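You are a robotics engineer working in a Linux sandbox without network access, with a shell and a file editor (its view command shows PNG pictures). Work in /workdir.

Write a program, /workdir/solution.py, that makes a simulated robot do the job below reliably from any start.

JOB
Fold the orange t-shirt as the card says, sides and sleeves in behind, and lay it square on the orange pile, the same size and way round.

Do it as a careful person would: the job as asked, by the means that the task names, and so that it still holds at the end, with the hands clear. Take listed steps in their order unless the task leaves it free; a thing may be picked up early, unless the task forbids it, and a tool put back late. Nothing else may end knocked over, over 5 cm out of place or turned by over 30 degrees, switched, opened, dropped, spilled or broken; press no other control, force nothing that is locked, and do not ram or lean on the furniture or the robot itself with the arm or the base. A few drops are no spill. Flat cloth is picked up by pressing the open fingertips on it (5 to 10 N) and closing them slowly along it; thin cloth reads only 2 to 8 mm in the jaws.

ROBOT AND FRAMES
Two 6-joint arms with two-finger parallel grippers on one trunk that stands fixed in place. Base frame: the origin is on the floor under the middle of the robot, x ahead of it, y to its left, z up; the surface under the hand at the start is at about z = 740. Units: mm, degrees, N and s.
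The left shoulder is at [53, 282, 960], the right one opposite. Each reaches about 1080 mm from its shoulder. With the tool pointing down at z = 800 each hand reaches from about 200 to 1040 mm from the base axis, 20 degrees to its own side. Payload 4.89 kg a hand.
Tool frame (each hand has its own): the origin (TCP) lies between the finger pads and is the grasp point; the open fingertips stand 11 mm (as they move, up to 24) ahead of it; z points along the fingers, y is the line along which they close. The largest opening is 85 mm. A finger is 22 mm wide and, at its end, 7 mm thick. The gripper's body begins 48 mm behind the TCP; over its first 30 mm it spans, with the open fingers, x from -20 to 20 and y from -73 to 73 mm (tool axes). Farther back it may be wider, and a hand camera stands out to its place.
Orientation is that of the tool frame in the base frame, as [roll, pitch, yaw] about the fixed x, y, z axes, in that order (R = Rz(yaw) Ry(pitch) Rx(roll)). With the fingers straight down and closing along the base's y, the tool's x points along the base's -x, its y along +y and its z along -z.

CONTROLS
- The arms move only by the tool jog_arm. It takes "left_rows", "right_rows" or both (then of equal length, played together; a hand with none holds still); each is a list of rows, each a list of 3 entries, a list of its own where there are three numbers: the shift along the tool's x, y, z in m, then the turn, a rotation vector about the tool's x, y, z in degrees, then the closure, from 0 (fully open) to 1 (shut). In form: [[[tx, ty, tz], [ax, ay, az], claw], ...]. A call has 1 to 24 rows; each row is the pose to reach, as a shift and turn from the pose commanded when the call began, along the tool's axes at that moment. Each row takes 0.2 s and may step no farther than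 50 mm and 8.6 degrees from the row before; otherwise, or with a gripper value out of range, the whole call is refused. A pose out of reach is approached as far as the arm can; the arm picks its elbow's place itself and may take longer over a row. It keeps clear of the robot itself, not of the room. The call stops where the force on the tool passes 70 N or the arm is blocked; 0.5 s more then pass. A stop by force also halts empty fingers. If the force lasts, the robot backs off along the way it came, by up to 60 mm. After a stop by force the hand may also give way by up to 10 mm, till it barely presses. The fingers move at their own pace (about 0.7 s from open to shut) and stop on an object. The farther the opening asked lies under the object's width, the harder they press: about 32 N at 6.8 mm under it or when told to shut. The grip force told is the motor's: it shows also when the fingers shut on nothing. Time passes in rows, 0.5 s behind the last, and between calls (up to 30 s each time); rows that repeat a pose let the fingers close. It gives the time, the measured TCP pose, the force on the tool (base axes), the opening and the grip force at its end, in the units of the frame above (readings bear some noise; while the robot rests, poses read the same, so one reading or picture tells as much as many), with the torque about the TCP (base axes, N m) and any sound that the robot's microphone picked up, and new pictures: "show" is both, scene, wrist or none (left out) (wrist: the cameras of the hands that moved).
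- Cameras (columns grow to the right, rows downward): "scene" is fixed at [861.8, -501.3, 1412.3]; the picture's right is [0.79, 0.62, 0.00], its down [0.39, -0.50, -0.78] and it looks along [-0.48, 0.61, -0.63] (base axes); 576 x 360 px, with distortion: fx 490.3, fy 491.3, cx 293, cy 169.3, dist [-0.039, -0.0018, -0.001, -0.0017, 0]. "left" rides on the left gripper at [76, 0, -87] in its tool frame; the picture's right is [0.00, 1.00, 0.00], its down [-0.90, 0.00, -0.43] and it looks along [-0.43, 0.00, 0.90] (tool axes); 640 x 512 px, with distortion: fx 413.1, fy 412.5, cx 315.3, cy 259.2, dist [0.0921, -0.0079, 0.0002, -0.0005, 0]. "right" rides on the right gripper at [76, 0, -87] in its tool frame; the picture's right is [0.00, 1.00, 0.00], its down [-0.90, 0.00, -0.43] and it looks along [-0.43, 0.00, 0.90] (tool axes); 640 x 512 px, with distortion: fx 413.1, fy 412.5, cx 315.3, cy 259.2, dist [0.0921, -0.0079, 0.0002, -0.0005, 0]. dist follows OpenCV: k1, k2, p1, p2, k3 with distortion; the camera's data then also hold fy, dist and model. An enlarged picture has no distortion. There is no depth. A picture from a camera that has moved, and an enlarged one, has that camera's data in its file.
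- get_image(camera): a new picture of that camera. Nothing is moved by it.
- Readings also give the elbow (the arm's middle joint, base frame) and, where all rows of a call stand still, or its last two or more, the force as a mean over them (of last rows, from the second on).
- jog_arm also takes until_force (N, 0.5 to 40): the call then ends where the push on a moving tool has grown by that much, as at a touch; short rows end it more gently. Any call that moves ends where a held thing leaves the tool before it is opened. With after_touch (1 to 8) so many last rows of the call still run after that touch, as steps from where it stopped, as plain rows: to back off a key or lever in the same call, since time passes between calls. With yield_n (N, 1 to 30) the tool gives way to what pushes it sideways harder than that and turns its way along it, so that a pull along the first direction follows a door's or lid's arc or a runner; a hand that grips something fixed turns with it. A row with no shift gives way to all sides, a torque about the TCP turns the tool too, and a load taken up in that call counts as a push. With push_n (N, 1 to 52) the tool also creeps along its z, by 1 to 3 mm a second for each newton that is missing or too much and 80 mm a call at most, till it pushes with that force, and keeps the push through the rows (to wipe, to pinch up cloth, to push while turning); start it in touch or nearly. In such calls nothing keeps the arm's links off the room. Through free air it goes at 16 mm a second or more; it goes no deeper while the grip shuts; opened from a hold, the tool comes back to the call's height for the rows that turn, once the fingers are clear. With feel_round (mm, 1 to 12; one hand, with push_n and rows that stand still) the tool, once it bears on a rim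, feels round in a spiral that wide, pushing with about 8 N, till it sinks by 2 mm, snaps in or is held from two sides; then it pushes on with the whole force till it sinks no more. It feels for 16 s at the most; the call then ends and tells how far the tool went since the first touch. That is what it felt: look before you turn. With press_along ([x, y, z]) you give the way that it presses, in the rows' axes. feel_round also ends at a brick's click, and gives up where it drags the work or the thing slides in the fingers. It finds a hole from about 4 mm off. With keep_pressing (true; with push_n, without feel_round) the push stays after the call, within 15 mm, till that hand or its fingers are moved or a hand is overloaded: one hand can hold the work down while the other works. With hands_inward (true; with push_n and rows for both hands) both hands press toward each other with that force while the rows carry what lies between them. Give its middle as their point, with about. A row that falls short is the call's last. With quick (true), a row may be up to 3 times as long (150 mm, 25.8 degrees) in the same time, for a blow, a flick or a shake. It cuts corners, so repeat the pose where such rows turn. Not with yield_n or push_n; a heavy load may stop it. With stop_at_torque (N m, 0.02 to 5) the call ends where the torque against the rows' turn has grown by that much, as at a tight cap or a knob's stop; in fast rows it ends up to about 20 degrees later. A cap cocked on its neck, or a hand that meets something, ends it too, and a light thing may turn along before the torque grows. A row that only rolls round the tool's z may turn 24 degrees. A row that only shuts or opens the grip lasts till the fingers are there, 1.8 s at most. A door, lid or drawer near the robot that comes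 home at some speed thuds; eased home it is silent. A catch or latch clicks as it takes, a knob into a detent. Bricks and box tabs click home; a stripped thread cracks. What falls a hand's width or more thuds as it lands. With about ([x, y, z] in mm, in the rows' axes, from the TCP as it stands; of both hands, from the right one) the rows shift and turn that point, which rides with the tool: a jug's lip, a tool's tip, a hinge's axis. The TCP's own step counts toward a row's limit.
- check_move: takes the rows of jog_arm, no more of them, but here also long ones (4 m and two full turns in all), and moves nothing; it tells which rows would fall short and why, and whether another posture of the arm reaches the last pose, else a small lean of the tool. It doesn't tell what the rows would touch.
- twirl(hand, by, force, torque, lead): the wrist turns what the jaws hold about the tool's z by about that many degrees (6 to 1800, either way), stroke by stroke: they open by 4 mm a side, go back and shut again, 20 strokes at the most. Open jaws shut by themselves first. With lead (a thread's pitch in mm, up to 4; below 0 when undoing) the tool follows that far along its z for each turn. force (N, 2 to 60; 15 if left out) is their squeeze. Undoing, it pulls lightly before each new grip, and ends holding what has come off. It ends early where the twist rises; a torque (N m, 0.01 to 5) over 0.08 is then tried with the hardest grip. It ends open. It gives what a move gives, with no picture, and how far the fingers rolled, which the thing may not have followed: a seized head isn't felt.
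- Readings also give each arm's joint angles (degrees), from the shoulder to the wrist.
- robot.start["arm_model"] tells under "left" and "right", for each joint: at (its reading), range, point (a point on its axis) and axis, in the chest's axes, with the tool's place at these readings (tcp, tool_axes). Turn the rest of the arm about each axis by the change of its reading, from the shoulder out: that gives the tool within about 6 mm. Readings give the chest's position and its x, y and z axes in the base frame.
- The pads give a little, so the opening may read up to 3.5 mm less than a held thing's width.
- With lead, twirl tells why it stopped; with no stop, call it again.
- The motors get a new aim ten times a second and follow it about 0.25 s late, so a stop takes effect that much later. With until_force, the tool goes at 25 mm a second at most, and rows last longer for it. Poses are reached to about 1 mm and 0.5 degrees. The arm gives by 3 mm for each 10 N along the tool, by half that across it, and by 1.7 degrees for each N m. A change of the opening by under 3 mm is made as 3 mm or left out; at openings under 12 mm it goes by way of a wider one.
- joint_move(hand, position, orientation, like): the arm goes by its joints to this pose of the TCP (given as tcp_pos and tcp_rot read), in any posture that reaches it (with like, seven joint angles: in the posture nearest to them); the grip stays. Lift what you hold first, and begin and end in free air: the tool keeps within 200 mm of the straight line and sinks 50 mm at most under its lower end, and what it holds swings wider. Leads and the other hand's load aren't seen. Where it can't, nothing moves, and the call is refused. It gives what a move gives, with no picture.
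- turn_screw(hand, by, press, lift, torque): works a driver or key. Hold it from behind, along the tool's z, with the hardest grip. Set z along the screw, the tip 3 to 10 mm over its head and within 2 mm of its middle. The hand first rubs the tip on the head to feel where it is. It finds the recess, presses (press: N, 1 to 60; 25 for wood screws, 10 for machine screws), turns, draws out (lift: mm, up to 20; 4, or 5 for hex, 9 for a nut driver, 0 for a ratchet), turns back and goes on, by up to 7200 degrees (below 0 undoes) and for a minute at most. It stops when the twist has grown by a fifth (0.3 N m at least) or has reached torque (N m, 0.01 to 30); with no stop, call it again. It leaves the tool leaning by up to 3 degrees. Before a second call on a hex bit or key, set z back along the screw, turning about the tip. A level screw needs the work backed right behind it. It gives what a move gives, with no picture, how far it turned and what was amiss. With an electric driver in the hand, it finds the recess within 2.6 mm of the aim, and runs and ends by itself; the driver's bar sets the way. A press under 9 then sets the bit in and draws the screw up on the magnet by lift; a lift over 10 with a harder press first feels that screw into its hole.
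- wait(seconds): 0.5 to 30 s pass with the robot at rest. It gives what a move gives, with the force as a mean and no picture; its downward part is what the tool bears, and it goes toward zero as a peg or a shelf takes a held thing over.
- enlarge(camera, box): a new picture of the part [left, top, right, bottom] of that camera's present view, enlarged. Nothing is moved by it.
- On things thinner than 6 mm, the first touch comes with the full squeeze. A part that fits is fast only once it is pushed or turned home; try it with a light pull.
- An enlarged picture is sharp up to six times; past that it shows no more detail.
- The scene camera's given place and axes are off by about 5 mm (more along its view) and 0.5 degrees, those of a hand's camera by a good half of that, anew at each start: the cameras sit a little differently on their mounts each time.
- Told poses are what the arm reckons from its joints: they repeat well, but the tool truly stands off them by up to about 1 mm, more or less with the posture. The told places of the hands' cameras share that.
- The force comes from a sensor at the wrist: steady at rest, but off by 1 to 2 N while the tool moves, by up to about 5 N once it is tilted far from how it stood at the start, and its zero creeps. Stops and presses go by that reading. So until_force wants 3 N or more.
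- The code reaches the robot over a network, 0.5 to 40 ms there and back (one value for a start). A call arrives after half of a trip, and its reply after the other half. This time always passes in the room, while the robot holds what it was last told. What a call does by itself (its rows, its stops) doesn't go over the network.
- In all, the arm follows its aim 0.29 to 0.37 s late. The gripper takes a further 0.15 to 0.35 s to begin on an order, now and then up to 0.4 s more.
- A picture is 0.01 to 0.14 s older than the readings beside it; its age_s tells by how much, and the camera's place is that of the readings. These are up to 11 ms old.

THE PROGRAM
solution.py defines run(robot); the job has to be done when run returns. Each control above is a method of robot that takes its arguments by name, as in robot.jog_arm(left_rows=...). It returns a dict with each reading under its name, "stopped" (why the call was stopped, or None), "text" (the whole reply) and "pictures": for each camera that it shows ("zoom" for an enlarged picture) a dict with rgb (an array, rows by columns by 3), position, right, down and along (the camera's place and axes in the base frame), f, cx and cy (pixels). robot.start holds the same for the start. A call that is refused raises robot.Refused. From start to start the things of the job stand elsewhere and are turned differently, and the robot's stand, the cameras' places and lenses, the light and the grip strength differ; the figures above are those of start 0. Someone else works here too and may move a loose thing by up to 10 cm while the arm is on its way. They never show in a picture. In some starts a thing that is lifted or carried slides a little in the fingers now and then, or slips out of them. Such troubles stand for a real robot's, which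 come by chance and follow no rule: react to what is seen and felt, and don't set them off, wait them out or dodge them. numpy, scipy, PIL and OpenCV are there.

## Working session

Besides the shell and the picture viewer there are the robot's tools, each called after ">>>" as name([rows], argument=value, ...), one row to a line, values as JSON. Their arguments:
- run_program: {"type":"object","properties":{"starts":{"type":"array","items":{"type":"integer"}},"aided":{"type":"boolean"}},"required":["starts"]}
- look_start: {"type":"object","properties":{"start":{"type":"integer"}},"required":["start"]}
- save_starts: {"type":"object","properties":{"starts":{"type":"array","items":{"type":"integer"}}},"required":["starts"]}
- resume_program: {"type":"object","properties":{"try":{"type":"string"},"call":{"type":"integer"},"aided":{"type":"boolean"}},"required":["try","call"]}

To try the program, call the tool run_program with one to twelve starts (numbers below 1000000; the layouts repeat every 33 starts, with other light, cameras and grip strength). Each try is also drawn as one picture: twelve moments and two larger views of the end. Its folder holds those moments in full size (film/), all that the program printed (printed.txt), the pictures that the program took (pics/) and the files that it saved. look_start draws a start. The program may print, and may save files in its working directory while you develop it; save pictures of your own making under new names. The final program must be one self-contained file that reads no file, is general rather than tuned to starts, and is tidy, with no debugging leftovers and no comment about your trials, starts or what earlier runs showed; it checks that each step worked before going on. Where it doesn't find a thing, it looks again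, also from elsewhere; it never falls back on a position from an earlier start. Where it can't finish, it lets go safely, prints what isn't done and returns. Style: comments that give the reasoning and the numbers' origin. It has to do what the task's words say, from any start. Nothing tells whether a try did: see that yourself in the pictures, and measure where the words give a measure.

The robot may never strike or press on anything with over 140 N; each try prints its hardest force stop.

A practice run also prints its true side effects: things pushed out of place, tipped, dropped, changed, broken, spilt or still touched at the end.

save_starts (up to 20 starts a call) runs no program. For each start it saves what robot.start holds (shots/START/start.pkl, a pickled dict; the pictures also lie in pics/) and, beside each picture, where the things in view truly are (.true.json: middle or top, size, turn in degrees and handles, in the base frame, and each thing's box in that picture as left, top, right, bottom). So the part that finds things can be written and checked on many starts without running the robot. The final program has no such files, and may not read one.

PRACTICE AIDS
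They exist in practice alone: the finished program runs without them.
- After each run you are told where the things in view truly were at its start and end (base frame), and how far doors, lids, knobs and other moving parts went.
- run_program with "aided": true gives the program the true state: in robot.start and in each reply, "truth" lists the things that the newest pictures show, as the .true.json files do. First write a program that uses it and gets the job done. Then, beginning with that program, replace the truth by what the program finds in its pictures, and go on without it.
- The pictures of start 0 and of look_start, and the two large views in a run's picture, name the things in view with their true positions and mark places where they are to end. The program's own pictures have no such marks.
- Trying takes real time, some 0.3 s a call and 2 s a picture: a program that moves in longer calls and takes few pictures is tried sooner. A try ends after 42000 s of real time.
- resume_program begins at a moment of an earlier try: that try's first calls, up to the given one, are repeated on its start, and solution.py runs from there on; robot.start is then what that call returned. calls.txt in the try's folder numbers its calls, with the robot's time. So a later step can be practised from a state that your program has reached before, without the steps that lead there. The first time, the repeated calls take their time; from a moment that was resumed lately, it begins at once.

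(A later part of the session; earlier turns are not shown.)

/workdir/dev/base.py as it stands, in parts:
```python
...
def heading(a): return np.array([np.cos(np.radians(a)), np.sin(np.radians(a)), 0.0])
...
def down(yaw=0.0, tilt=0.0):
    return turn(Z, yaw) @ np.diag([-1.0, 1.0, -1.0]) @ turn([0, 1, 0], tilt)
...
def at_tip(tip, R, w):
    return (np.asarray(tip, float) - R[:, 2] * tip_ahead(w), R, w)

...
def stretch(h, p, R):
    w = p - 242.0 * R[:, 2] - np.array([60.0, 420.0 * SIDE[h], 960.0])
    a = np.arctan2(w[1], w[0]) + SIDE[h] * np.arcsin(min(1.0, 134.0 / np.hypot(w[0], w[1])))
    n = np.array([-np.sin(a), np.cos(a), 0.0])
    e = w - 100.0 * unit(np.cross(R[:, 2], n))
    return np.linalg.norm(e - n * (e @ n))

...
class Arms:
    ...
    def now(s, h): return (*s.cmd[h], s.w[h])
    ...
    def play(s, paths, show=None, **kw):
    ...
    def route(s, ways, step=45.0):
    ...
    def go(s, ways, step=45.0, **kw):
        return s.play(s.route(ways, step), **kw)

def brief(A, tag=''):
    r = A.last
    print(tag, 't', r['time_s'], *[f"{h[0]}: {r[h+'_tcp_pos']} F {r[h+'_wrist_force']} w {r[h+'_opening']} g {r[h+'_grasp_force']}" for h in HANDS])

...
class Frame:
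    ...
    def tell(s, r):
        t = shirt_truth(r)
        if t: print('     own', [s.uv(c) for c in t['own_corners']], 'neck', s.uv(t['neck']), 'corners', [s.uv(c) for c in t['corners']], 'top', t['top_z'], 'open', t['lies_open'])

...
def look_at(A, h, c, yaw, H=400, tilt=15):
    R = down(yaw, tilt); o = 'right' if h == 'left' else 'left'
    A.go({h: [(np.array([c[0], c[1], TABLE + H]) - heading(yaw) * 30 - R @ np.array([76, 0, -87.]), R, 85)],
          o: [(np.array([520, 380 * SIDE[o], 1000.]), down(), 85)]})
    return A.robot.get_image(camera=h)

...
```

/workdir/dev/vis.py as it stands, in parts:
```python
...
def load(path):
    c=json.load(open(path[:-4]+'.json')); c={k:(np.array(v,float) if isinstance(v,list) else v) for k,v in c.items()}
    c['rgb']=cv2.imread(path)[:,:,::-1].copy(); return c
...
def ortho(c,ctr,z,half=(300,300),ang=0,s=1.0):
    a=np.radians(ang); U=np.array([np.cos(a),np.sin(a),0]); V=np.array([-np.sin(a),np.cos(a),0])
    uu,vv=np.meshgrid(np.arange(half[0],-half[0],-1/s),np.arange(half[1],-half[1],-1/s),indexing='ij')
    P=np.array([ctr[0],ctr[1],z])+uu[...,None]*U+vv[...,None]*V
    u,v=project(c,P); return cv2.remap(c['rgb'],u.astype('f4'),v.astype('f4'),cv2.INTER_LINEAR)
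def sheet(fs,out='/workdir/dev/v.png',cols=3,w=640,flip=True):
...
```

```bash
cd /workdir; cat runs/016_start0/printed.txt | head -34; cat runs/016_start0/calls.txt | tail -15; python3 dev/vis.py last left,right,scene 5
```

```text
hover t 76.0 l: [750.8, 148.1, 776.2] F [-0.1, -0.4, 1.7] w 50.4 g 0.1 r: [750.5, 4.9, 774.3] F [0.2, 0.1, 0.8] w 50.0 g 0.0
shut t 79.5 l: [730.8, 149.0, 771.1] F [2.4, -0.7, 7.4] w 8.4 g 24.1 r: [729.7, 5.6, 770.1] F [2.4, -0.5, 6.6] w 8.4 g 21.5
     own [[202, -47, 6], [197, 32, 5], [112, -42, 12], [120, 46, 13]] neck [203, 2, 2] corners [[17, 87, 4], [18, -87, 22], [200, -87, 23], [196, 93, 5]] top 776.0 open 0.25
up t 82.2 l: [598.4, 149.6, 1052.6] F [-0.5, -0.5, 0.2] w 7.6 g 21.6 r: [598.3, 6.7, 1052.9] F [-0.3, 0.7, -0.9] w 8.0 g 19.9
     own [[171, -52, 108], [164, 48, 109], [146, -35, 168], [154, 48, 184]] neck [151, 2, 92] corners [[142, 95, 178], [148, -89, 281], [202, -88, 123], [192, 93, 122]] top 1054.0 open 0.08
there t 87.5 l: [798.0, -327.1, 1048.7] F [-1.5, -1.1, 2.5] w 7.6 g 21.1 r: [807.4, -477.4, 1053.5] F [-0.1, 0.9, 0.6] w 8.0 g 19.7
     own [[145, 41, 112], [130, -49, 109], [149, 34, 170], [133, -40, 186]] neck [167, 3, 98] corners [[170, 83, 151], [130, 92, 295], [101, -95, 122], [156, -98, 105]] top 1057.0 open 0.09
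half t 90.5 l: [688.3, -330.1, 947.3] F [-0.6, -0.1, 1.0] w 7.6 g 21.1 r: [682.4, -472.6, 948.9] F [0.7, -0.6, 1.3] w 7.6 g 19.2
     own [[90, 39, 66], [83, -53, 66], [54, 26, 72], [26, -31, 72]] neck [122, -3, 29] corners [[109, 85, 50], [16, 94, 106], [3, -93, 108], [105, -100, 46]] top 950.0 open 0.17
laid t 93.4 l: [573.7, -324.9, 836.2] F [-0.9, -0.4, 3.1] w 7.6 g 20.6 r: [568.1, -468.7, 836.8] F [1.1, 0.4, 3.7] w 7.6 g 18.5
     own [[82, 46, 68], [72, -56, 66], [42, 28, 77], [19, -27, 75]] neck [107, 1, 64] corners [[98, -102, 67], [93, 91, 67], [-96, 90, 85], [-99, -83, 95]] top 841.0 open 0.28
free t 96.9 l: [516.0, -323.5, 915.1] F [-1.9, -1.3, 1.7] w 34.4 g 0.0 r: [510.9, -467.1, 915.4] F [0.4, -0.1, 1.9] w 34.4 g 0.0
     own [[82, 46, 68], [73, -55, 65], [42, 28, 77], [20, -27, 74]] neck [107, 1, 64] corners [[99, -102, 66], [93, 91, 66], [-107, 89, 85], [-106, -83, 85]] top 838.0 open 0.29
     own [[82, 46, 68], [73, -55, 65], [42, 28, 77], [20, -27, 74]] neck [107, 1, 64] corners [[99, -102, 66], [93, 91, 66], [-107, 89, 85], [-106, -83, 85]] top 838.0 open 0.29
22 67.1 s jog_arm
23 69.8 s jog_arm
24 72.8 s jog_arm
25 74.4 s jog_arm
26 76.0 s jog_arm
27 79.5 s jog_arm
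28 82.2 s jog_arm
29 87.5 s jog_arm
30 90.5 s jog_arm
31 93.4 s jog_arm
32 96.9 s jog_arm
33 99.4 s jog_arm
34 103.0 s jog_arm
35 103.0 s get_image
36 107.1 s jog_arm
/workdir/runs/016_start0 20
```

View /workdir/dev/v.png

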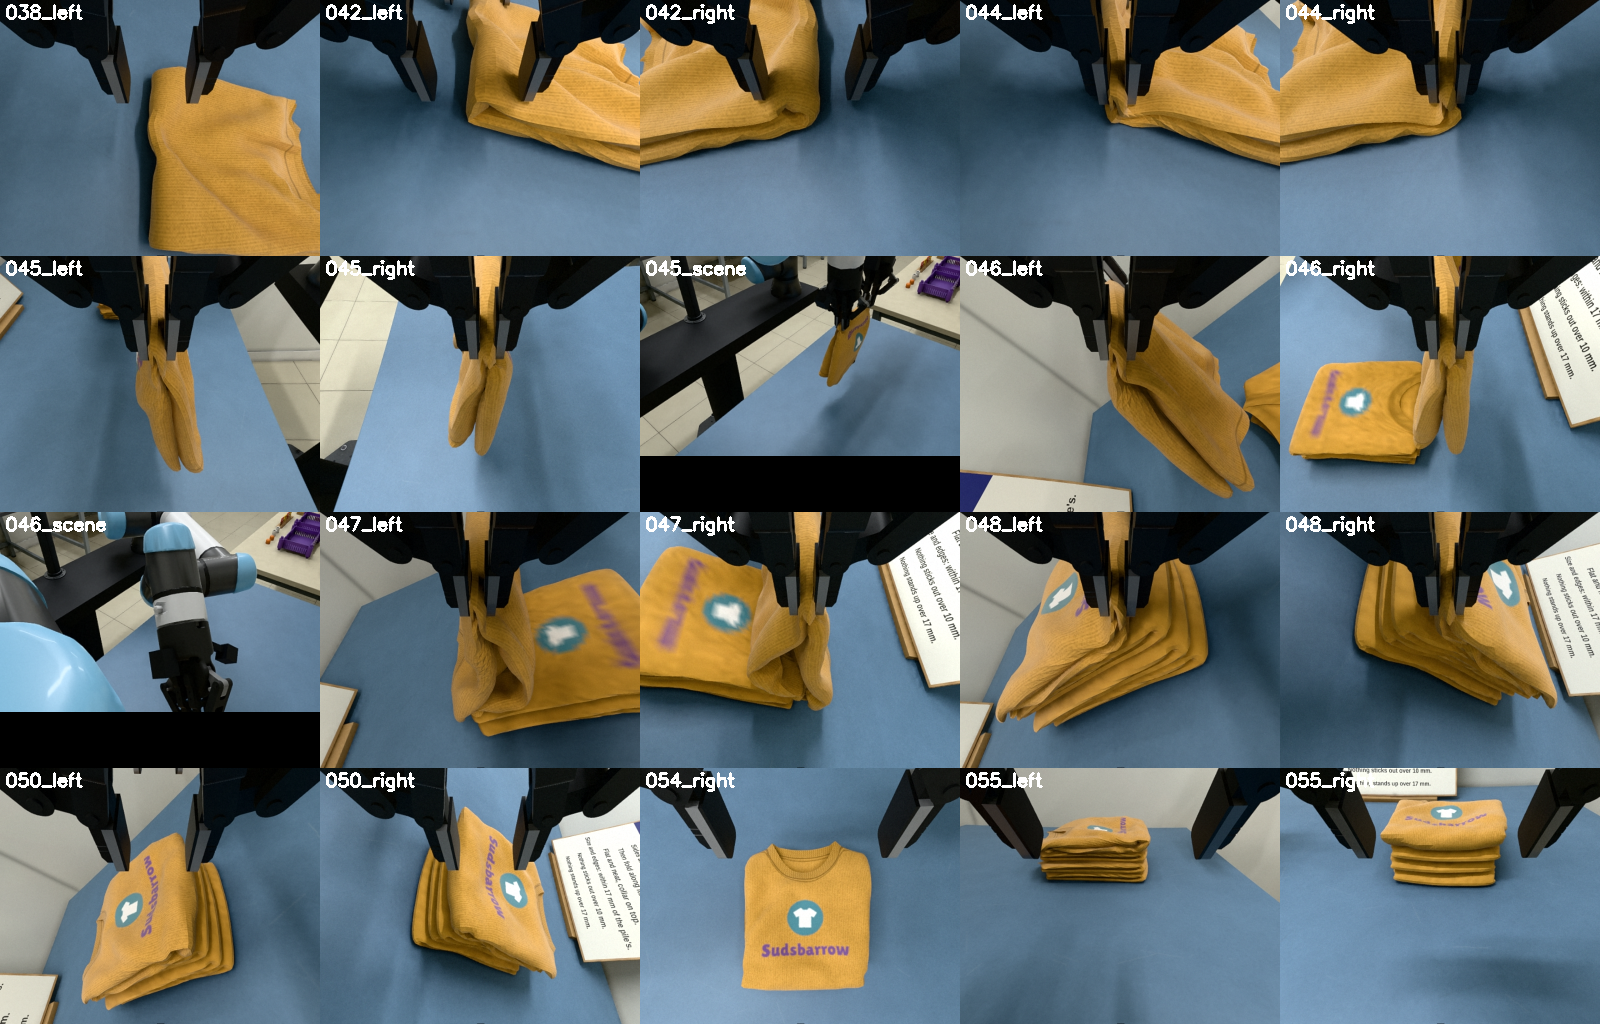

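```bash
cd /workdir; python3 -c "
import sys; sys.path.insert(0,'dev')
from vis import *
d='runs/016_start0/pics/'
c=load(d+'054_right.png')
o=ortho(c,(675,-403),822,(170,170),-2,2.5)[:,:,::-1].copy()
cv2.rectangle(o,(int((170-94.5)*2.5),int((170-114.5)*2.5)),(int((170+94.5)*2.5),int((170+114.5)*2.5)),(0,0,255),1)
a=cv2.imread(d+'055_left.png')[::-1,::-1][60:260,130:410]; b=cv2.imread(d+'055_right.png')[::-1,::-1][30:230,170:450]
s=np.vstack([cv2.resize(a,(595,425),interpolation=cv2.INTER_CUBIC),cv2.resize(b,(595,425),interpolation=cv2.INTER_CUBIC)])
cv2.imwrite('dev/v.png',np.hstack([o,s]))
"
```

```text
(no output)
```

View /workdir/dev/v.png

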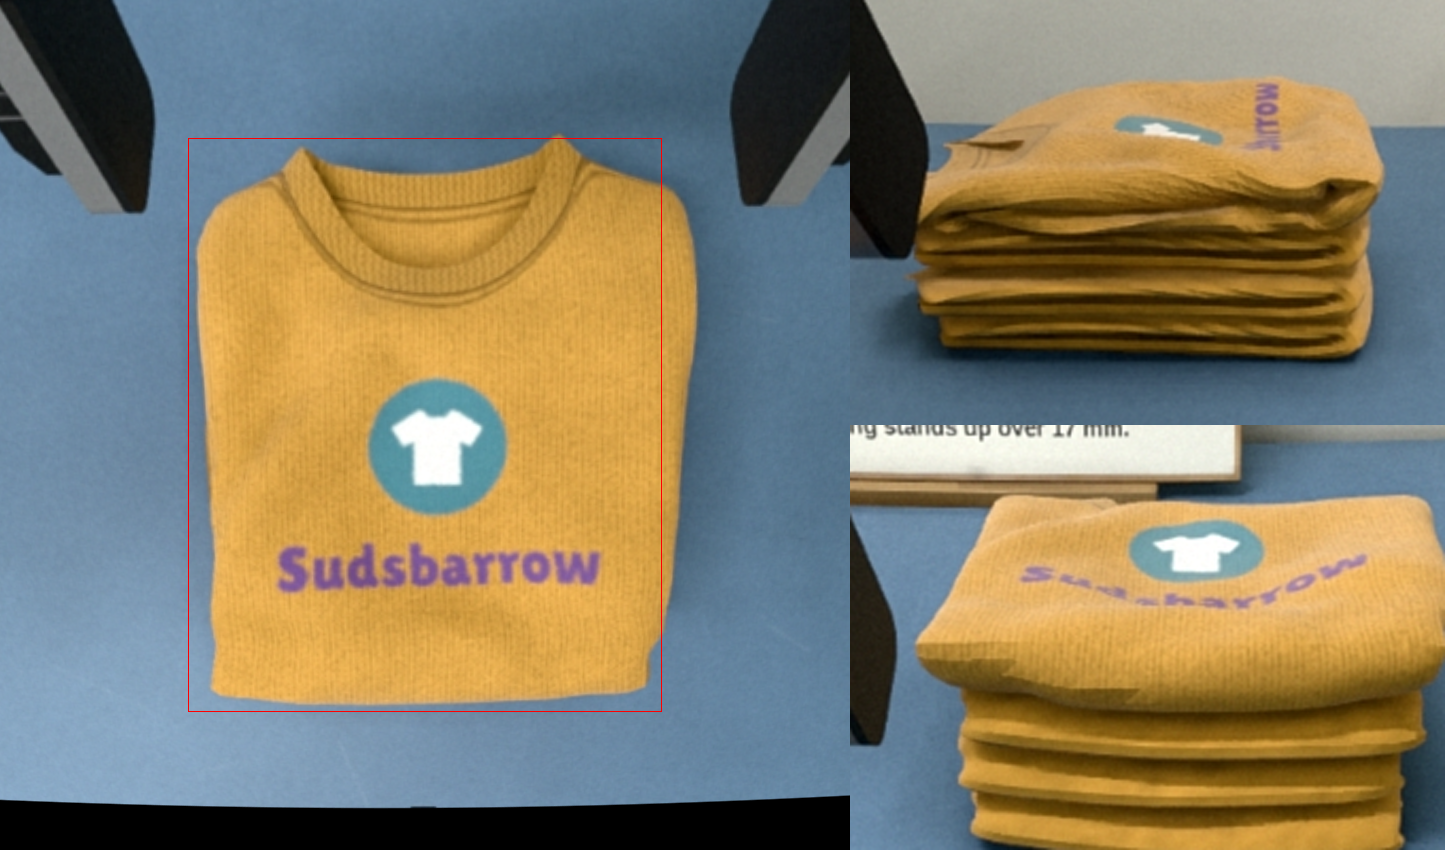

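```bash
cd /workdir; cat dev/base.py > solution.py; cat >> solution.py <<'E'

def cam_pose(c, yaw, tilt):
    R = down(yaw, tilt); return (np.asarray(c, float) - R @ np.array([76, 0, -87.]), R, 85)

def run(robot):
    import json
    A = Arms(robot)
    def quick(ways, **kw):
        P = A.route(ways); n = len(P['right'])
        A.play({h: p[::-1][::2][::-1] for h, p in P.items()}, quick=True, **kw)
    log = []
    def note(tag):
        T = A.last.get('truth'); log.append((tag, T)); print(tag, A.last['time_s'], [(t['name'][:6], t['centre']) for t in T or []])
    quick({'left': [cam_pose([450, 130, 1290], 0, 8)], 'right': [cam_pose([450, -300, 1290], 0, 8)]}, show='wrist'); note('survey')
    T = [t for t in A.last['truth'] if 'folded' in t['name']]; t = max(T, key=lambda t: t['centre'][2])
    c = np.array(t['centre']); c[2] = 1130
    quick({'right': [cam_pose(c - heading(t['yaw'] + 90) * 15, t['yaw'] + 90, 15)]}, show='wrist'); note('pile')
    json.dump(log, open('log.json', 'w'))
E
python3 - <<'E'
import sys; sys.path.insert(0,'/workdir'); import solution as S, numpy as np
for h,c in (('left',[450,130,1290]),('right',[450,-300,1290])):
    print(S.stretch(h,*S.cam_pose(c,0,8)[:2]))
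print(S.stretch('right',*S.cam_pose([805,-470,1130],19,15)[:2]))
E
```

```text
663.5145722048526
620.1306699865795
811.4874039832303
```

>>> run_program(starts=[0,1,2,3,4,5,6,7,8,9,10], aided=true)

```text
start 0: the program ran to its end; ended at 3 s after 2 calls; force stops 0; side effects: none; picture: runs/017_start0/film.png
truly, at the start (base frame, mm): orange t-shirt middle [658.0, 19.0, 742.0], its own corners (two of the hem, then the upper outer ends) [[400.0, -103.0, 742.0], [461.0, 225.0, 742.0], [817.0, 246.0, 743.0], [725.0, -250.0, 743.0]], the middle of its top edge [857.0, -18.0, 742.0], 100% lying open; folded orange t-shirt middle [675.0, -403.0, 792.0], turned -92.0 degrees; folded orange t-shirt middle [681.0, -399.0, 771.0], turned -91.0 degrees; folded orange t-shirt middle [675.0, -407.0, 750.0], turned -94.0 degrees
truly, at the end (base frame, mm): orange t-shirt middle [658.0, 19.0, 742.0], its own corners (two of the hem, then the upper outer ends) [[400.0, -103.0, 742.0], [461.0, 225.0, 742.0], [817.0, 246.0, 743.0], [725.0, -250.0, 743.0]], the middle of its top edge [857.0, -18.0, 742.0], 100% lying open; folded orange t-shirt middle [675.0, -403.0, 792.0], turned -92.0 degrees; folded orange t-shirt middle [681.0, -399.0, 771.0], turned -91.0 degrees; folded orange t-shirt middle [675.0, -407.0, 750.0], turned -94.0 degrees
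survey 1.4 [('orange', [658.0, 19.0, 742.0]), ('folded', [675.0, -403.0, 792.0])]
pile 2.8 [('orange', [658.0, 19.0, 742.0]), ('folded', [675.0, -403.0, 792.0]), ('folded', [681.0, -399.0, 771.0]), ('folded', [675.0, -407.0, 750.0])]

start 1: the program ran to its end; ended at 3 s after 2 calls; force stops 0; side effects: none; picture: runs/017_start1/film.png
truly, at the start (base frame, mm): orange t-shirt middle [662.0, 5.0, 742.0], its own corners (two of the hem, then the upper outer ends) [[423.0, -151.0, 742.0], [439.0, 182.0, 742.0], [789.0, 251.0, 743.0], [765.0, -253.0, 743.0]], the middle of its top edge [865.0, -5.0, 742.0], 100% lying open; folded orange t-shirt middle [548.0, -481.0, 792.0], turned -87.0 degrees; folded orange t-shirt middle [555.0, -472.0, 771.0], turned -85.0 degrees; folded orange t-shirt middle [550.0, -481.0, 750.0], turned -88.0 degrees
truly, at the end (base frame, mm): orange t-shirt middle [662.0, 5.0, 742.0], its own corners (two of the hem, then the upper outer ends) [[423.0, -151.0, 742.0], [439.0, 182.0, 742.0], [789.0, 251.0, 743.0], [765.0, -253.0, 743.0]], the middle of its top edge [865.0, -5.0, 742.0], 100% lying open; folded orange t-shirt middle [548.0, -481.0, 792.0], turned -87.0 degrees; folded orange t-shirt middle [555.0, -472.0, 771.0], turned -85.0 degrees; folded orange t-shirt middle [550.0, -481.0, 750.0], turned -88.0 degrees
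survey 1.3 [('orange', [662.0, 5.0, 742.0]), ('folded', [548.0, -481.0, 792.0])]
pile 2.6 [('orange', [662.0, 5.0, 742.0]), ('folded', [548.0, -481.0, 792.0]), ('folded', [555.0, -472.0, 771.0]), ('folded', [550.0, -481.0, 750.0])]

start 2: the program ran to its end; ended at 3 s after 2 calls; force stops 0; side effects: none; picture: runs/017_start2/film.png
truly, at the start (base frame, mm): orange t-shirt middle [619.0, 65.0, 742.0], its own corners (two of the hem, then the upper outer ends) [[425.0, -144.0, 742.0], [359.0, 183.0, 742.0], [682.0, 335.0, 743.0], [781.0, -160.0, 743.0]], the middle of its top edge [818.0, 105.0, 742.0], 100% lying open; folded orange t-shirt middle [639.0, -355.0, 792.0], turned -95.0 degrees; folded orange t-shirt middle [645.0, -353.0, 771.0], turned -93.0 degrees; folded orange t-shirt middle [639.0, -361.0, 750.0], turned -96.0 degrees
truly, at the end (base frame, mm): orange t-shirt middle [619.0, 65.0, 742.0], its own corners (two of the hem, then the upper outer ends) [[425.0, -144.0, 742.0], [359.0, 183.0, 742.0], [682.0, 335.0, 743.0], [781.0, -160.0, 743.0]], the middle of its top edge [818.0, 105.0, 742.0], 100% lying open; folded orange t-shirt middle [639.0, -355.0, 792.0], turned -95.0 degrees; folded orange t-shirt middle [645.0, -353.0, 771.0], turned -93.0 degrees; folded orange t-shirt middle [639.0, -361.0, 750.0], turned -96.0 degrees
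survey 1.5 [('orange', [619.0, 65.0, 742.0]), ('folded', [639.0, -355.0, 792.0]), ('folded', [645.0, -353.0, 771.0])]
pile 2.9 [('orange', [619.0, 65.0, 742.0]), ('folded', [639.0, -355.0, 792.0]), ('folded', [645.0, -353.0, 771.0]), ('folded', [639.0, -361.0, 750.0])]

start 3: the program ran to its end; ended at 4 s after 2 calls; force stops 0; side effects: none; picture: runs/017_start3/film.png
truly, at the start (base frame, mm): orange t-shirt middle [637.0, -23.0, 742.0], its own corners (two of the hem, then the upper outer ends) [[370.0, -123.0, 742.0], [457.0, 199.0, 742.0], [814.0, 191.0, 743.0], [682.0, -296.0, 743.0]], the middle of its top edge [833.0, -76.0, 742.0], 100% lying open; folded orange t-shirt middle [605.0, -465.0, 792.0], turned -110.0 degrees; folded orange t-shirt middle [610.0, -463.0, 771.0], turned -108.0 degrees; folded orange t-shirt middle [602.0, -465.0, 750.0], turned -111.0 degrees
truly, at the end (base frame, mm): orange t-shirt middle [637.0, -23.0, 742.0], its own corners (two of the hem, then the upper outer ends) [[370.0, -123.0, 742.0], [457.0, 199.0, 742.0], [814.0, 191.0, 743.0], [682.0, -296.0, 743.0]], the middle of its top edge [833.0, -76.0, 742.0], 100% lying open; folded orange t-shirt middle [605.0, -465.0, 792.0], turned -110.0 degrees; folded orange t-shirt middle [610.0, -463.0, 771.0], turned -108.0 degrees; folded orange t-shirt middle [602.0, -465.0, 750.0], turned -111.0 degrees
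survey 2.1 [('orange', [637.0, -23.0, 742.0]), ('folded', [605.0, -465.0, 792.0])]
pile 3.6 [('orange', [637.0, -23.0, 742.0]), ('folded', [605.0, -465.0, 792.0]), ('folded', [610.0, -463.0, 771.0]), ('folded', [602.0, -465.0, 750.0])]

start 4: the program ran to its end; ended at 4 s after 2 calls; force stops 0; side effects: none; picture: runs/017_start4/film.png
truly, at the start (base frame, mm): orange t-shirt middle [699.0, 91.0, 742.0], its own corners (two of the hem, then the upper outer ends) [[472.0, -82.0, 742.0], [463.0, 251.0, 742.0], [807.0, 346.0, 743.0], [821.0, -158.0, 743.0]], the middle of its top edge [902.0, 97.0, 742.0], 100% lying open; folded orange t-shirt middle [514.0, -279.0, 792.0], turned -90.0 degrees; folded orange t-shirt middle [522.0, -273.0, 771.0], turned -89.0 degrees; folded orange t-shirt middle [514.0, -282.0, 750.0], turned -91.0 degrees
truly, at the end (base frame, mm): orange t-shirt middle [699.0, 91.0, 742.0], its own corners (two of the hem, then the upper outer ends) [[472.0, -82.0, 742.0], [463.0, 251.0, 742.0], [807.0, 346.0, 743.0], [821.0, -158.0, 743.0]], the middle of its top edge [902.0, 97.0, 742.0], 100% lying open; folded orange t-shirt middle [514.0, -279.0, 792.0], turned -90.0 degrees; folded orange t-shirt middle [522.0, -273.0, 771.0], turned -89.0 degrees; folded orange t-shirt middle [514.0, -282.0, 750.0], turned -91.0 degrees
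survey 2.5 [('orange', [699.0, 91.0, 742.0]), ('folded', [514.0, -279.0, 792.0]), ('folded', [522.0, -273.0, 771.0]), ('folded', [514.0, -282.0, 750.0])]
pile 3.6 [('orange', [699.0, 91.0, 742.0]), ('folded', [514.0, -279.0, 792.0]), ('folded', [522.0, -273.0, 771.0]), ('folded', [514.0, -282.0, 750.0])]

start 5: the program crashed; ended at 2 s after 1 calls; force stops 0; side effects: none; picture: runs/017_start5/film.png
truly, at the start (base frame, mm): orange t-shirt middle [520.0, -61.0, 742.0], its own corners (two of the hem, then the upper outer ends) [[283.0, -219.0, 742.0], [295.0, 114.0, 742.0], [644.0, 187.0, 743.0], [626.0, -318.0, 743.0]], the middle of its top edge [723.0, -69.0, 742.0], 100% lying open; folded orange t-shirt middle [521.0, -560.0, 792.0], turned -115.0 degrees; folded orange t-shirt middle [526.0, -555.0, 771.0], turned -114.0 degrees; folded orange t-shirt middle [518.0, -557.0, 750.0], turned -117.0 degrees
truly, at the end (base frame, mm): orange t-shirt middle [520.0, -61.0, 742.0], its own corners (two of the hem, then the upper outer ends) [[283.0, -219.0, 742.0], [295.0, 114.0, 742.0], [644.0, 187.0, 743.0], [626.0, -318.0, 743.0]], the middle of its top edge [723.0, -69.0, 742.0], 100% lying open
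survey 2.1 [('orange', [520.0, -61.0, 742.0])]
Traceback (most recent call last):
  File "solution.py", line 287, in run
    T = [t for t in A.last['truth'] if 'folded' in t['name']]; t = max(T, key=lambda t: t['centre'][2])
                                                                   ~~~^^^^^^^^^^^^^^^^^^^^^^^^^^^^^^^^^
ValueError: max() iterable argument is empty

start 6: the program crashed; ended at 1 s after 1 calls; force stops 0; side effects: none; picture: runs/017_start6/film.png
truly, at the start (base frame, mm): orange t-shirt middle [621.0, -25.0, 742.0], its own corners (two of the hem, then the upper outer ends) [[400.0, -205.0, 742.0], [380.0, 128.0, 742.0], [721.0, 234.0, 743.0], [751.0, -270.0, 743.0]], the middle of its top edge [824.0, -13.0, 742.0], 100% lying open; folded orange t-shirt middle [703.0, -498.0, 792.0], turned -63.0 degrees; folded orange t-shirt middle [705.0, -496.0, 771.0], turned -62.0 degrees; folded orange t-shirt middle [703.0, -504.0, 750.0], turned -65.0 degrees
truly, at the end (base frame, mm): orange t-shirt middle [621.0, -25.0, 742.0], its own corners (two of the hem, then the upper outer ends) [[400.0, -205.0, 742.0], [380.0, 128.0, 742.0], [721.0, 234.0, 743.0], [751.0, -270.0, 743.0]], the middle of its top edge [824.0, -13.0, 742.0], 100% lying open
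survey 1.3 [('orange', [621.0, -25.0, 742.0])]
Traceback (most recent call last):
  File "solution.py", line 287, in run
    T = [t for t in A.last['truth'] if 'folded' in t['name']]; t = max(T, key=lambda t: t['centre'][2])
                                                                   ~~~^^^^^^^^^^^^^^^^^^^^^^^^^^^^^^^^^
ValueError: max() iterable argument is empty

start 7: the program ran to its end; ended at 3 s after 2 calls; force stops 0; side effects: none; picture: runs/017_start7/film.png
truly, at the start (base frame, mm): orange t-shirt middle [619.0, -32.0, 742.0], its own corners (two of the hem, then the upper outer ends) [[346.0, -114.0, 742.0], [454.0, 201.0, 742.0], [810.0, 169.0, 743.0], [645.0, -308.0, 743.0]], the middle of its top edge [811.0, -98.0, 742.0], 100% lying open; folded orange t-shirt middle [613.0, -468.0, 792.0], turned -66.0 degrees; folded orange t-shirt middle [616.0, -466.0, 771.0], turned -65.0 degrees; folded orange t-shirt middle [614.0, -472.0, 750.0], turned -68.0 degrees
truly, at the end (base frame, mm): orange t-shirt middle [619.0, -32.0, 742.0], its own corners (two of the hem, then the upper outer ends) [[346.0, -114.0, 742.0], [454.0, 201.0, 742.0], [810.0, 169.0, 743.0], [645.0, -308.0, 743.0]], the middle of its top edge [811.0, -98.0, 742.0], 100% lying open; folded orange t-shirt middle [613.0, -468.0, 792.0], turned -66.0 degrees; folded orange t-shirt middle [616.0, -466.0, 771.0], turned -65.0 degrees; folded orange t-shirt middle [614.0, -472.0, 750.0], turned -68.0 degrees
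survey 1.5 [('orange', [619.0, -32.0, 742.0]), ('folded', [613.0, -468.0, 792.0])]
pile 2.8 [('orange', [619.0, -32.0, 742.0]), ('folded', [613.0, -468.0, 792.0]), ('folded', [616.0, -466.0, 771.0]), ('folded', [614.0, -472.0, 750.0])]

start 8: the program ran to its end; ended at 3 s after 2 calls; force stops 0; side effects: none; picture: runs/017_start8/film.png
truly, at the start (base frame, mm): orange t-shirt middle [603.0, 50.0, 742.0], its own corners (two of the hem, then the upper outer ends) [[434.0, -180.0, 742.0], [331.0, 136.0, 742.0], [634.0, 325.0, 743.0], [790.0, -154.0, 743.0]], the middle of its top edge [796.0, 113.0, 742.0], 100% lying open; folded orange t-shirt middle [611.0, -407.0, 792.0], turned -118.0 degrees; folded orange t-shirt middle [616.0, -401.0, 771.0], turned -117.0 degrees; folded orange t-shirt middle [608.0, -404.0, 750.0], turned -119.0 degrees
truly, at the end (base frame, mm): orange t-shirt middle [603.0, 50.0, 742.0], its own corners (two of the hem, then the upper outer ends) [[434.0, -180.0, 742.0], [331.0, 136.0, 742.0], [634.0, 325.0, 743.0], [790.0, -154.0, 743.0]], the middle of its top edge [796.0, 113.0, 742.0], 100% lying open; folded orange t-shirt middle [611.0, -407.0, 792.0], turned -118.0 degrees; folded orange t-shirt middle [616.0, -401.0, 771.0], turned -117.0 degrees; folded orange t-shirt middle [608.0, -404.0, 750.0], turned -119.0 degrees
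survey 1.3 [('orange', [603.0, 50.0, 742.0]), ('folded', [611.0, -407.0, 792.0]), ('folded', [616.0, -401.0, 771.0])]
pile 2.6 [('orange', [603.0, 50.0, 742.0]), ('folded', [611.0, -407.0, 792.0]), ('folded', [616.0, -401.0, 771.0]), ('folded', [608.0, -404.0, 750.0])]

start 9: the program ran to its end; ended at 2 s after 2 calls; force stops 0; side effects: none; picture: runs/017_start9/film.png
truly, at the start (base frame, mm): orange t-shirt middle [722.0, -81.0, 742.0], its own corners (two of the hem, then the upper outer ends) [[486.0, -241.0, 742.0], [496.0, 92.0, 742.0], [844.0, 167.0, 743.0], [829.0, -337.0, 743.0]], the middle of its top edge [925.0, -87.0, 742.0], 100% lying open; folded orange t-shirt middle [595.0, -422.0, 792.0], turned -81.0 degrees; folded orange t-shirt middle [601.0, -411.0, 771.0], turned -80.0 degrees; folded orange t-shirt middle [597.0, -418.0, 750.0], turned -82.0 degrees
truly, at the end (base frame, mm): orange t-shirt middle [722.0, -81.0, 742.0], its own corners (two of the hem, then the upper outer ends) [[486.0, -241.0, 742.0], [496.0, 92.0, 742.0], [844.0, 167.0, 743.0], [829.0, -337.0, 743.0]], the middle of its top edge [925.0, -87.0, 742.0], 100% lying open; folded orange t-shirt middle [595.0, -422.0, 792.0], turned -81.0 degrees; folded orange t-shirt middle [601.0, -411.0, 771.0], turned -80.0 degrees; folded orange t-shirt middle [597.0, -418.0, 750.0], turned -82.0 degrees
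survey 1.1 [('orange', [722.0, -81.0, 742.0]), ('folded', [595.0, -422.0, 792.0]), ('folded', [601.0, -411.0, 771.0])]
pile 2.4 [('orange', [722.0, -81.0, 742.0]), ('folded', [595.0, -422.0, 792.0]), ('folded', [601.0, -411.0, 771.0]), ('folded', [597.0, -418.0, 750.0])]

start 10: the program ran to its end; ended at 3 s after 2 calls; force stops 0; side effects: none; picture: runs/017_start10/film.png
truly, at the start (base frame, mm): orange t-shirt middle [561.0, 45.0, 742.0], its own corners (two of the hem, then the upper outer ends) [[292.0, -49.0, 742.0], [386.0, 270.0, 742.0], [741.0, 255.0, 743.0], [600.0, -229.0, 743.0]], the middle of its top edge [755.0, -12.0, 742.0], 100% lying open; folded orange t-shirt middle [494.0, -372.0, 792.0], turned -100.0 degrees; folded orange t-shirt middle [500.0, -374.0, 771.0], turned -99.0 degrees; folded orange t-shirt middle [493.0, -380.0, 750.0], turned -101.0 degrees
truly, at the end (base frame, mm): orange t-shirt middle [561.0, 45.0, 742.0], its own corners (two of the hem, then the upper outer ends) [[292.0, -49.0, 742.0], [386.0, 270.0, 742.0], [741.0, 255.0, 743.0], [600.0, -229.0, 743.0]], the middle of its top edge [755.0, -12.0, 742.0], 100% lying open; folded orange t-shirt middle [494.0, -372.0, 792.0], turned -100.0 degrees; folded orange t-shirt middle [500.0, -374.0, 771.0], turned -99.0 degrees
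survey 1.7 [('orange', [561.0, 45.0, 742.0]), ('folded', [494.0, -372.0, 792.0]), ('folded', [500.0, -374.0, 771.0]), ('folded', [493.0, -380.0, 750.0])]
pile 3.0 [('orange', [561.0, 45.0, 742.0]), ('folded', [494.0, -372.0, 792.0]), ('folded', [500.0, -374.0, 771.0])]
```

```bash
cd /workdir; ls runs/017_start0/pics; python3 -c "
import sys; sys.path.insert(0,'dev')
from vis import *
fs=[]
for k in (1,4,5,6,8,9):
    p=sorted(f for f in glob.glob(f'runs/017_start{k}/pics/*.png') if '/000' not in f)
    fs+=(p+p[-1:])[:3]
sheet(fs,cols=6,w=280)
"
```

```text
000_left.json
000_left.png
000_right.json
000_right.png
000_scene.json
000_scene.png
001_left.json
001_left.png
001_right.json
001_right.png
002_right.json
002_right.png
```

View /workdir/dev/v.png

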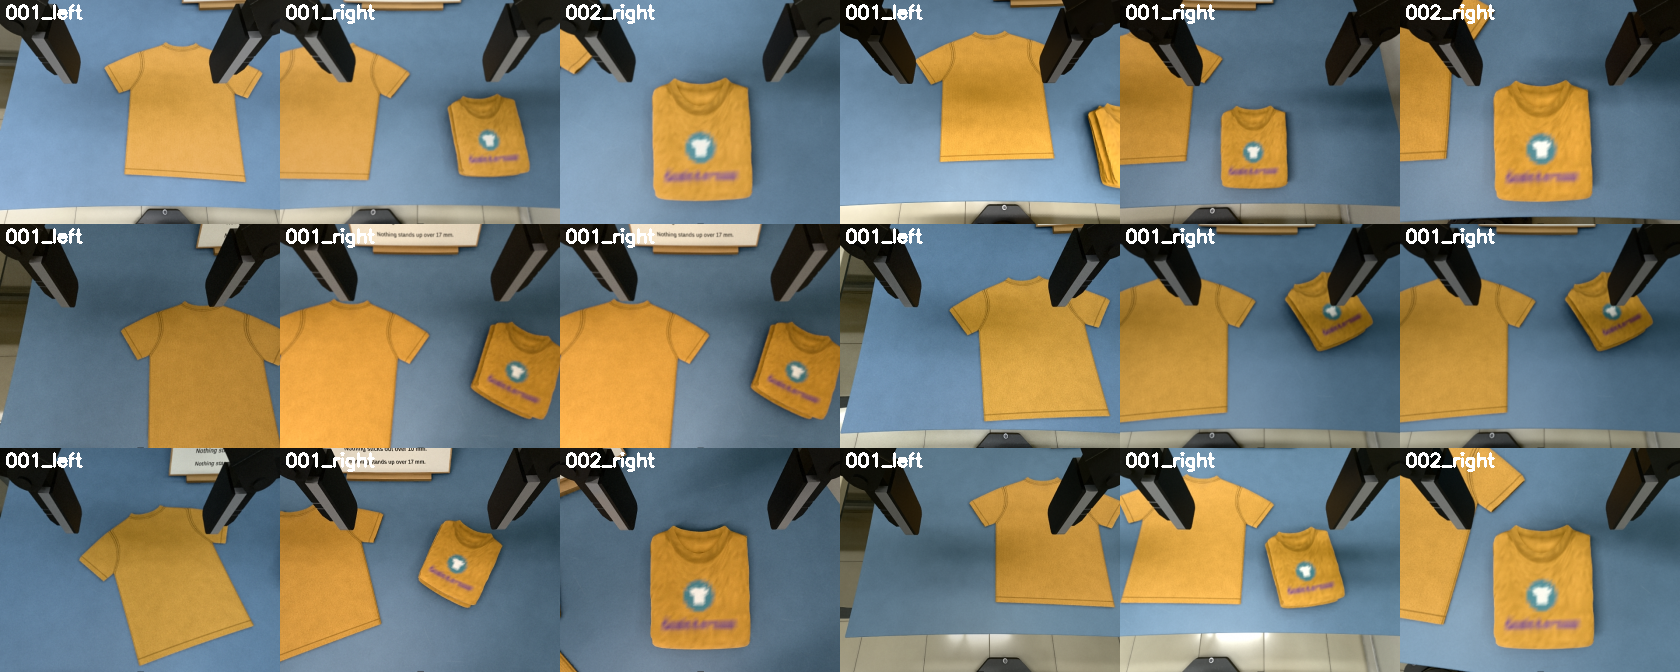

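```bash
cd /workdir; cat > dev/pilecal.py <<'E'
import sys; sys.path.insert(0,'dev')
from vis import *
ims=[]
for k in (0,1,2,3,4,7,8,9,10):
    d=f'runs/017_start{k}/'
    T=[t for t in json.load(open(d+'log.json'))[1][1] if 'folded' in t['name']]; t=max(T,key=lambda t:t['centre'][2])
    c=load(d+'pics/002_right.png'); s=1.5
    o=ortho(c,t['centre'],798,(150,125),t['yaw']+90,s)
    hsv=cv2.cvtColor(o,cv2.COLOR_RGB2HSV).astype(float); f=o.astype(float); r,g,b=f[...,0],f[...,1],f[...,2]
    m=((r-b)/(r+b+1)>0.15).astype('u1'); n,l,st,ce=cv2.connectedComponentsWithStats(m); big=(l==1+np.argmax(st[1:,4])).astype('u1')
    cs,_=cv2.findContours(big,cv2.RETR_EXTERNAL,cv2.CHAIN_APPROX_NONE); full=np.zeros_like(big); cv2.drawContours(full,cs,-1,1,-1)
    ys,xs=np.nonzero(full); u=150-ys/s; v=125-xs/s
    L=[np.median([v[(abs(u-a)<1)].max() for a in range(a0,a0+40,3)]) for a0 in (-80,30)]; R=[np.median([v[(abs(u-a)<1)].min() for a in range(a0,a0+40,3)]) for a0 in (-80,30)]
    hole=(full>0)&(big==0); n,l,st,ce=cv2.connectedComponentsWithStats(hole.astype('u1')); i=1+np.argmax(st[1:,4])
    pur=(full>0)&(b>g)&(r>g)
    P=np.argwhere(pur); e=np.linalg.eigh(np.cov(P.T))[1][:,1]
    print(k,'u %.1f %.1f'%(u.min(),u.max()),'L',np.round(L,1),'R',np.round(R,1),'logo',np.round([150-ce[i][1]/s,125-ce[i][0]/s],1),'dia %.0f'%(2*np.sqrt(st[i,4]/np.pi)/s),'text',np.round([150-P[:,0].mean()/s,125-P[:,1].mean()/s],1),'%.1f'%np.degrees(np.arctan(e[0]/e[1])),len(P),
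      'cloth',o[int(190*s),int(60*s)],'table',o[int(280*s),int(125*s)],'teal',o[int(150*s),int(103*s)])
    o=o[:,:,::-1].copy(); cv2.rectangle(o,(int((125-94.5)*s),int((150-114.5)*s)),(int((125+94.5)*s),int((150+114.5)*s)),(0,0,255),1); ims.append(o)
cv2.imwrite('dev/v.png',np.vstack([np.hstack(ims[:4]),np.hstack(ims[4:8])]))
E
python3 dev/pilecal.py
```

```text
0 u -105.3 110.0 L [79.7 87. ] R [-89. -91.] logo [-19.2  -0.6] dia 53 text [-68.1   2.3] -0.5 1616 cloth [187 137  48] table [101 128 152] teal [173 133  63]
1 u -110.0 108.0 L [84.  92.3] R [-87.  -87.3] logo [-23.    2.8] dia 54 text [-72.5   5.7] -1.2 1499 cloth [225 164  70] table [112 138 161] teal [200 156  80]
2 u -111.3 108.7 L [80.7 88.3] R [-92.3 -93. ] logo [-23.5  -1.7] dia 52 text [-73.4   2.6] -0.7 1027 cloth [221 152  47] table [116 134 146] teal [204 140  44]
3 u -108.0 106.0 L [83.3 91.3] R [-84.3 -85. ] logo [-22.6   3.5] dia 53 text [-71.1   7.3] -1.0 1488 cloth [205 151  62] table [109 132 152] teal [184 145  77]
4 u -110.0 104.7 L [82.3 91. ] R [-86.3 -86.3] logo [-24.1   1.9] dia 52 text [-72.8   5.1] -1.2 1390 cloth [224 160  56] table [113 137 160] teal [215 155  57]
7 u -109.3 108.7 L [81.3 87.7] R [-89.7 -91.7] logo [-21.9  -0.5] dia 52 text [-71.1   3.7] -0.2 1370 cloth [206 141  47] table [ 89 107 124] teal [186 130  51]
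8 u -110.7 110.0 L [84.  91.7] R [-88.3 -89.7] logo [-22.6   1.6] dia 53 text [-72.4   4.7] -0.8 1418 cloth [199 139  47] table [109 127 144] teal [180 131  59]
9 u -110.7 109.3 L [86.  93.7] R [-86.3 -87.7] logo [-23.1   3.5] dia 54 text [-73.    7.5] -0.8 1453 cloth [225 166  65] table [114 142 165] teal [197 158  87]
10 u -106.7 108.7 L [81.3 88.7] R [-87.7 -89. ] logo [-20.6   0.8] dia 52 text [-69.5   4.8] -0.6 1386 cloth [207 147  54] table [108 129 148] teal [187 143  76]
```

View /workdir/dev/v.png

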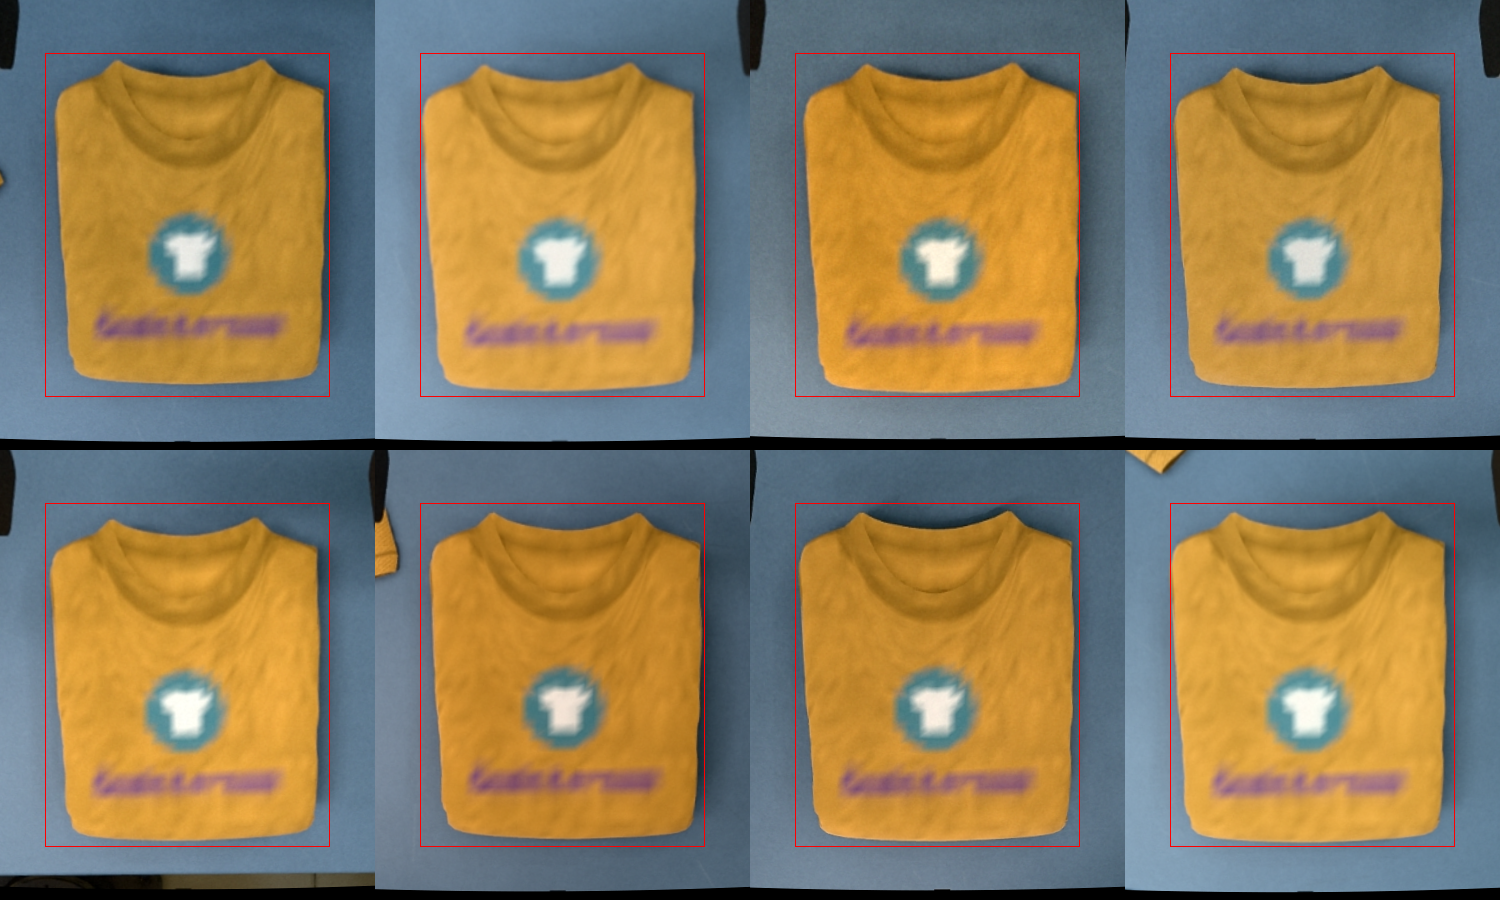

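```bash
cd /workdir; cat dev/base.py > solution.py; cat >> solution.py <<'E'

def run(robot):
    A = Arms(robot); Pf = Frame([675, -403], -2.0); h = 'right'
    R = down(Pf.yaw)
    for u, v, w in ((-92, 42, 70), (-92, -42, 70), (-92, 0, 30), (-50, 42, 70), (-50, -42, 70), (10, 0, 70)):
        A.go({h: [at_tip(Pf(u, v, 62 + 55), R, w), at_tip(Pf(u, v, 62 + 10), R, w)]}, step=[45, 15])
        A.play({h: [A.now(h)] * 6}, push_n=12); brief(A, 'pat')
        A.go({h: [at_tip(Pf(u, v, 62 + 70), R, w)]}, step=20, show='wrist'); Pf.tell(A.last)
    Pf.tell(look_at(A, 'right', Pf(0, 0), Pf.yaw, 400))
    A.go({'left': [(np.array([620, -60, 900.]), down(-90, -35), 85)], 'right': [(np.array([400, -400, 900.]), down(0, -25), 85)]}, show='wrist')
E
```

```text
(no output)
```

>>> resume_program(try="runs/016_start0", call=34, aided=true)

```text
start 0: the program ran to its end; ended at 136 s after 21 calls; force stops 0; side effects: none; picture: runs/018_start0/film.png
truly, at the start (base frame, mm): orange t-shirt middle [658.0, 19.0, 742.0], its own corners (two of the hem, then the upper outer ends) [[400.0, -103.0, 742.0], [461.0, 225.0, 742.0], [817.0, 246.0, 743.0], [725.0, -250.0, 743.0]], the middle of its top edge [857.0, -18.0, 742.0], 100% lying open; folded orange t-shirt middle [675.0, -403.0, 792.0], turned -92.0 degrees; folded orange t-shirt middle [681.0, -399.0, 771.0], turned -91.0 degrees; folded orange t-shirt middle [675.0, -407.0, 750.0], turned -94.0 degrees
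truly, at the end (base frame, mm): orange t-shirt middle [662.0, -404.0, 813.0], its own corners (two of the hem, then the upper outer ends) [[760.0, -359.0, 808.0], [748.0, -462.0, 806.0], [719.0, -376.0, 816.0], [696.0, -432.0, 810.0]], the middle of its top edge [781.0, -404.0, 804.0], 30% lying open; folded orange t-shirt middle [675.0, -403.0, 792.0], turned -92.0 degrees; folded orange t-shirt middle [681.0, -399.0, 771.0], turned -91.0 degrees; folded orange t-shirt middle [675.0, -407.0, 750.0], turned -94.0 degrees
85.5, -356.5, 823.2] F [-0.5, 1.8, 9.5] w 71.6 g 3.5
   STOP stopped in row 4 (right hand): the held thing left the tool; the commanded pose is now the measured one
     own [[82, 46, 68], [72, -57, 65], [42, 28, 77], [20, -27, 74]] neck [107, 1, 64] corners [[99, -102, 67], [93, 91, 66], [-108, 88, 77], [-106, -82, 85]] top 837.0 open 0.29
pat t 111.7 l: [520.3, 379.6, 1002.6] F [0.1, -0.2, 0.2] w 84.8 g 0.0 r: [581.7, -442.4, 822.6] F [-1.4, -0.6, 9.7] w 71.6 g 3.1
   STOP stopped in row 4 (right hand): the held thing left the tool; the commanded pose is now the measured one
     own [[82, 46, 68], [73, -56, 65], [42, 28, 77], [20, -27, 74]] neck [107, 0, 64] corners [[98, -102, 66], [93, 91, 66], [-109, 88, 78], [-109, -84, 79]] top 833.0 open 0.29
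pat t 116.2 l: [520.2, 379.7, 1002.6] F [-0.6, -0.3, 0.3] w 84.8 g 0.0 r: [583.6, -399.9, 828.8] F [-2.4, 0.4, 12.6] w 30.4 g 0.4
     own [[82, 46, 68], [73, -56, 65], [42, 28, 77], [20, -27, 74]] neck [107, 0, 64] corners [[98, -102, 67], [94, 91, 66], [-110, 87, 80], [-109, -83, 81]] top 834.0 open 0.29
pat t 121.1 l: [520.3, 379.5, 1002.6] F [-0.5, 0.1, -0.3] w 84.8 g 0.3 r: [627.3, -359.3, 825.1] F [-0.4, 1.2, 10.8] w 71.6 g 3.5
   STOP stopped in row 4 (right hand): the held thing left the tool; the commanded pose is now the measured one
     own [[82, 46, 68], [73, -55, 65], [42, 28, 77], [20, -27, 74]] neck [105, 3, 64] corners [[99, -99, 67], [92, 93, 67], [-111, 88, 78], [-109, -83, 81]] top 834.0 open 0.3
pat t 125.8 l: [520.1, 379.7, 1002.7] F [-0.9, 0.0, 0.5] w 84.8 g 0.1 r: [623.7, -443.3, 825.0] F [-3.1, 0.5, 10.9] w 71.6 g 3.1
   STOP stopped in row 4 (right hand): the held thing left the tool; the commanded pose is now the measured one
     own [[82, 46, 68], [73, -56, 65], [42, 28, 77], [20, -27, 74]] neck [105, 2, 64] corners [[97, -100, 67], [92, 92, 67], [-111, 88, 78], [-109, -84, 81]] top 831.0 open 0.3
pat t 130.4 l: [520.1, 379.6, 1002.8] F [-1.8, -0.4, 0.1] w 84.8 g 0.1 r: [685.3, -403.1, 825.4] F [-1.8, 1.0, 11.5] w 71.6 g 2.9
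   STOP stopped in row 4 (right hand): the held thing left the tool; the commanded pose is now the measured one
     own [[83, 47, 68], [75, -56, 66], [43, 29, 76], [22, -28, 70]] neck [106, 3, 64] corners [[98, -99, 68], [92, 93, 67], [-111, 88, 78], [-109, -84, 80]] top 831.0 open 0.3
     own [[83, 47, 68], [75, -56, 66], [43, 29, 76], [22, -28, 70]] neck [106, 3, 64] corners [[98, -99, 68], [92, 93, 67], [-111, 88, 78], [-109, -84, 80]] top 831.0 open 0.3
```

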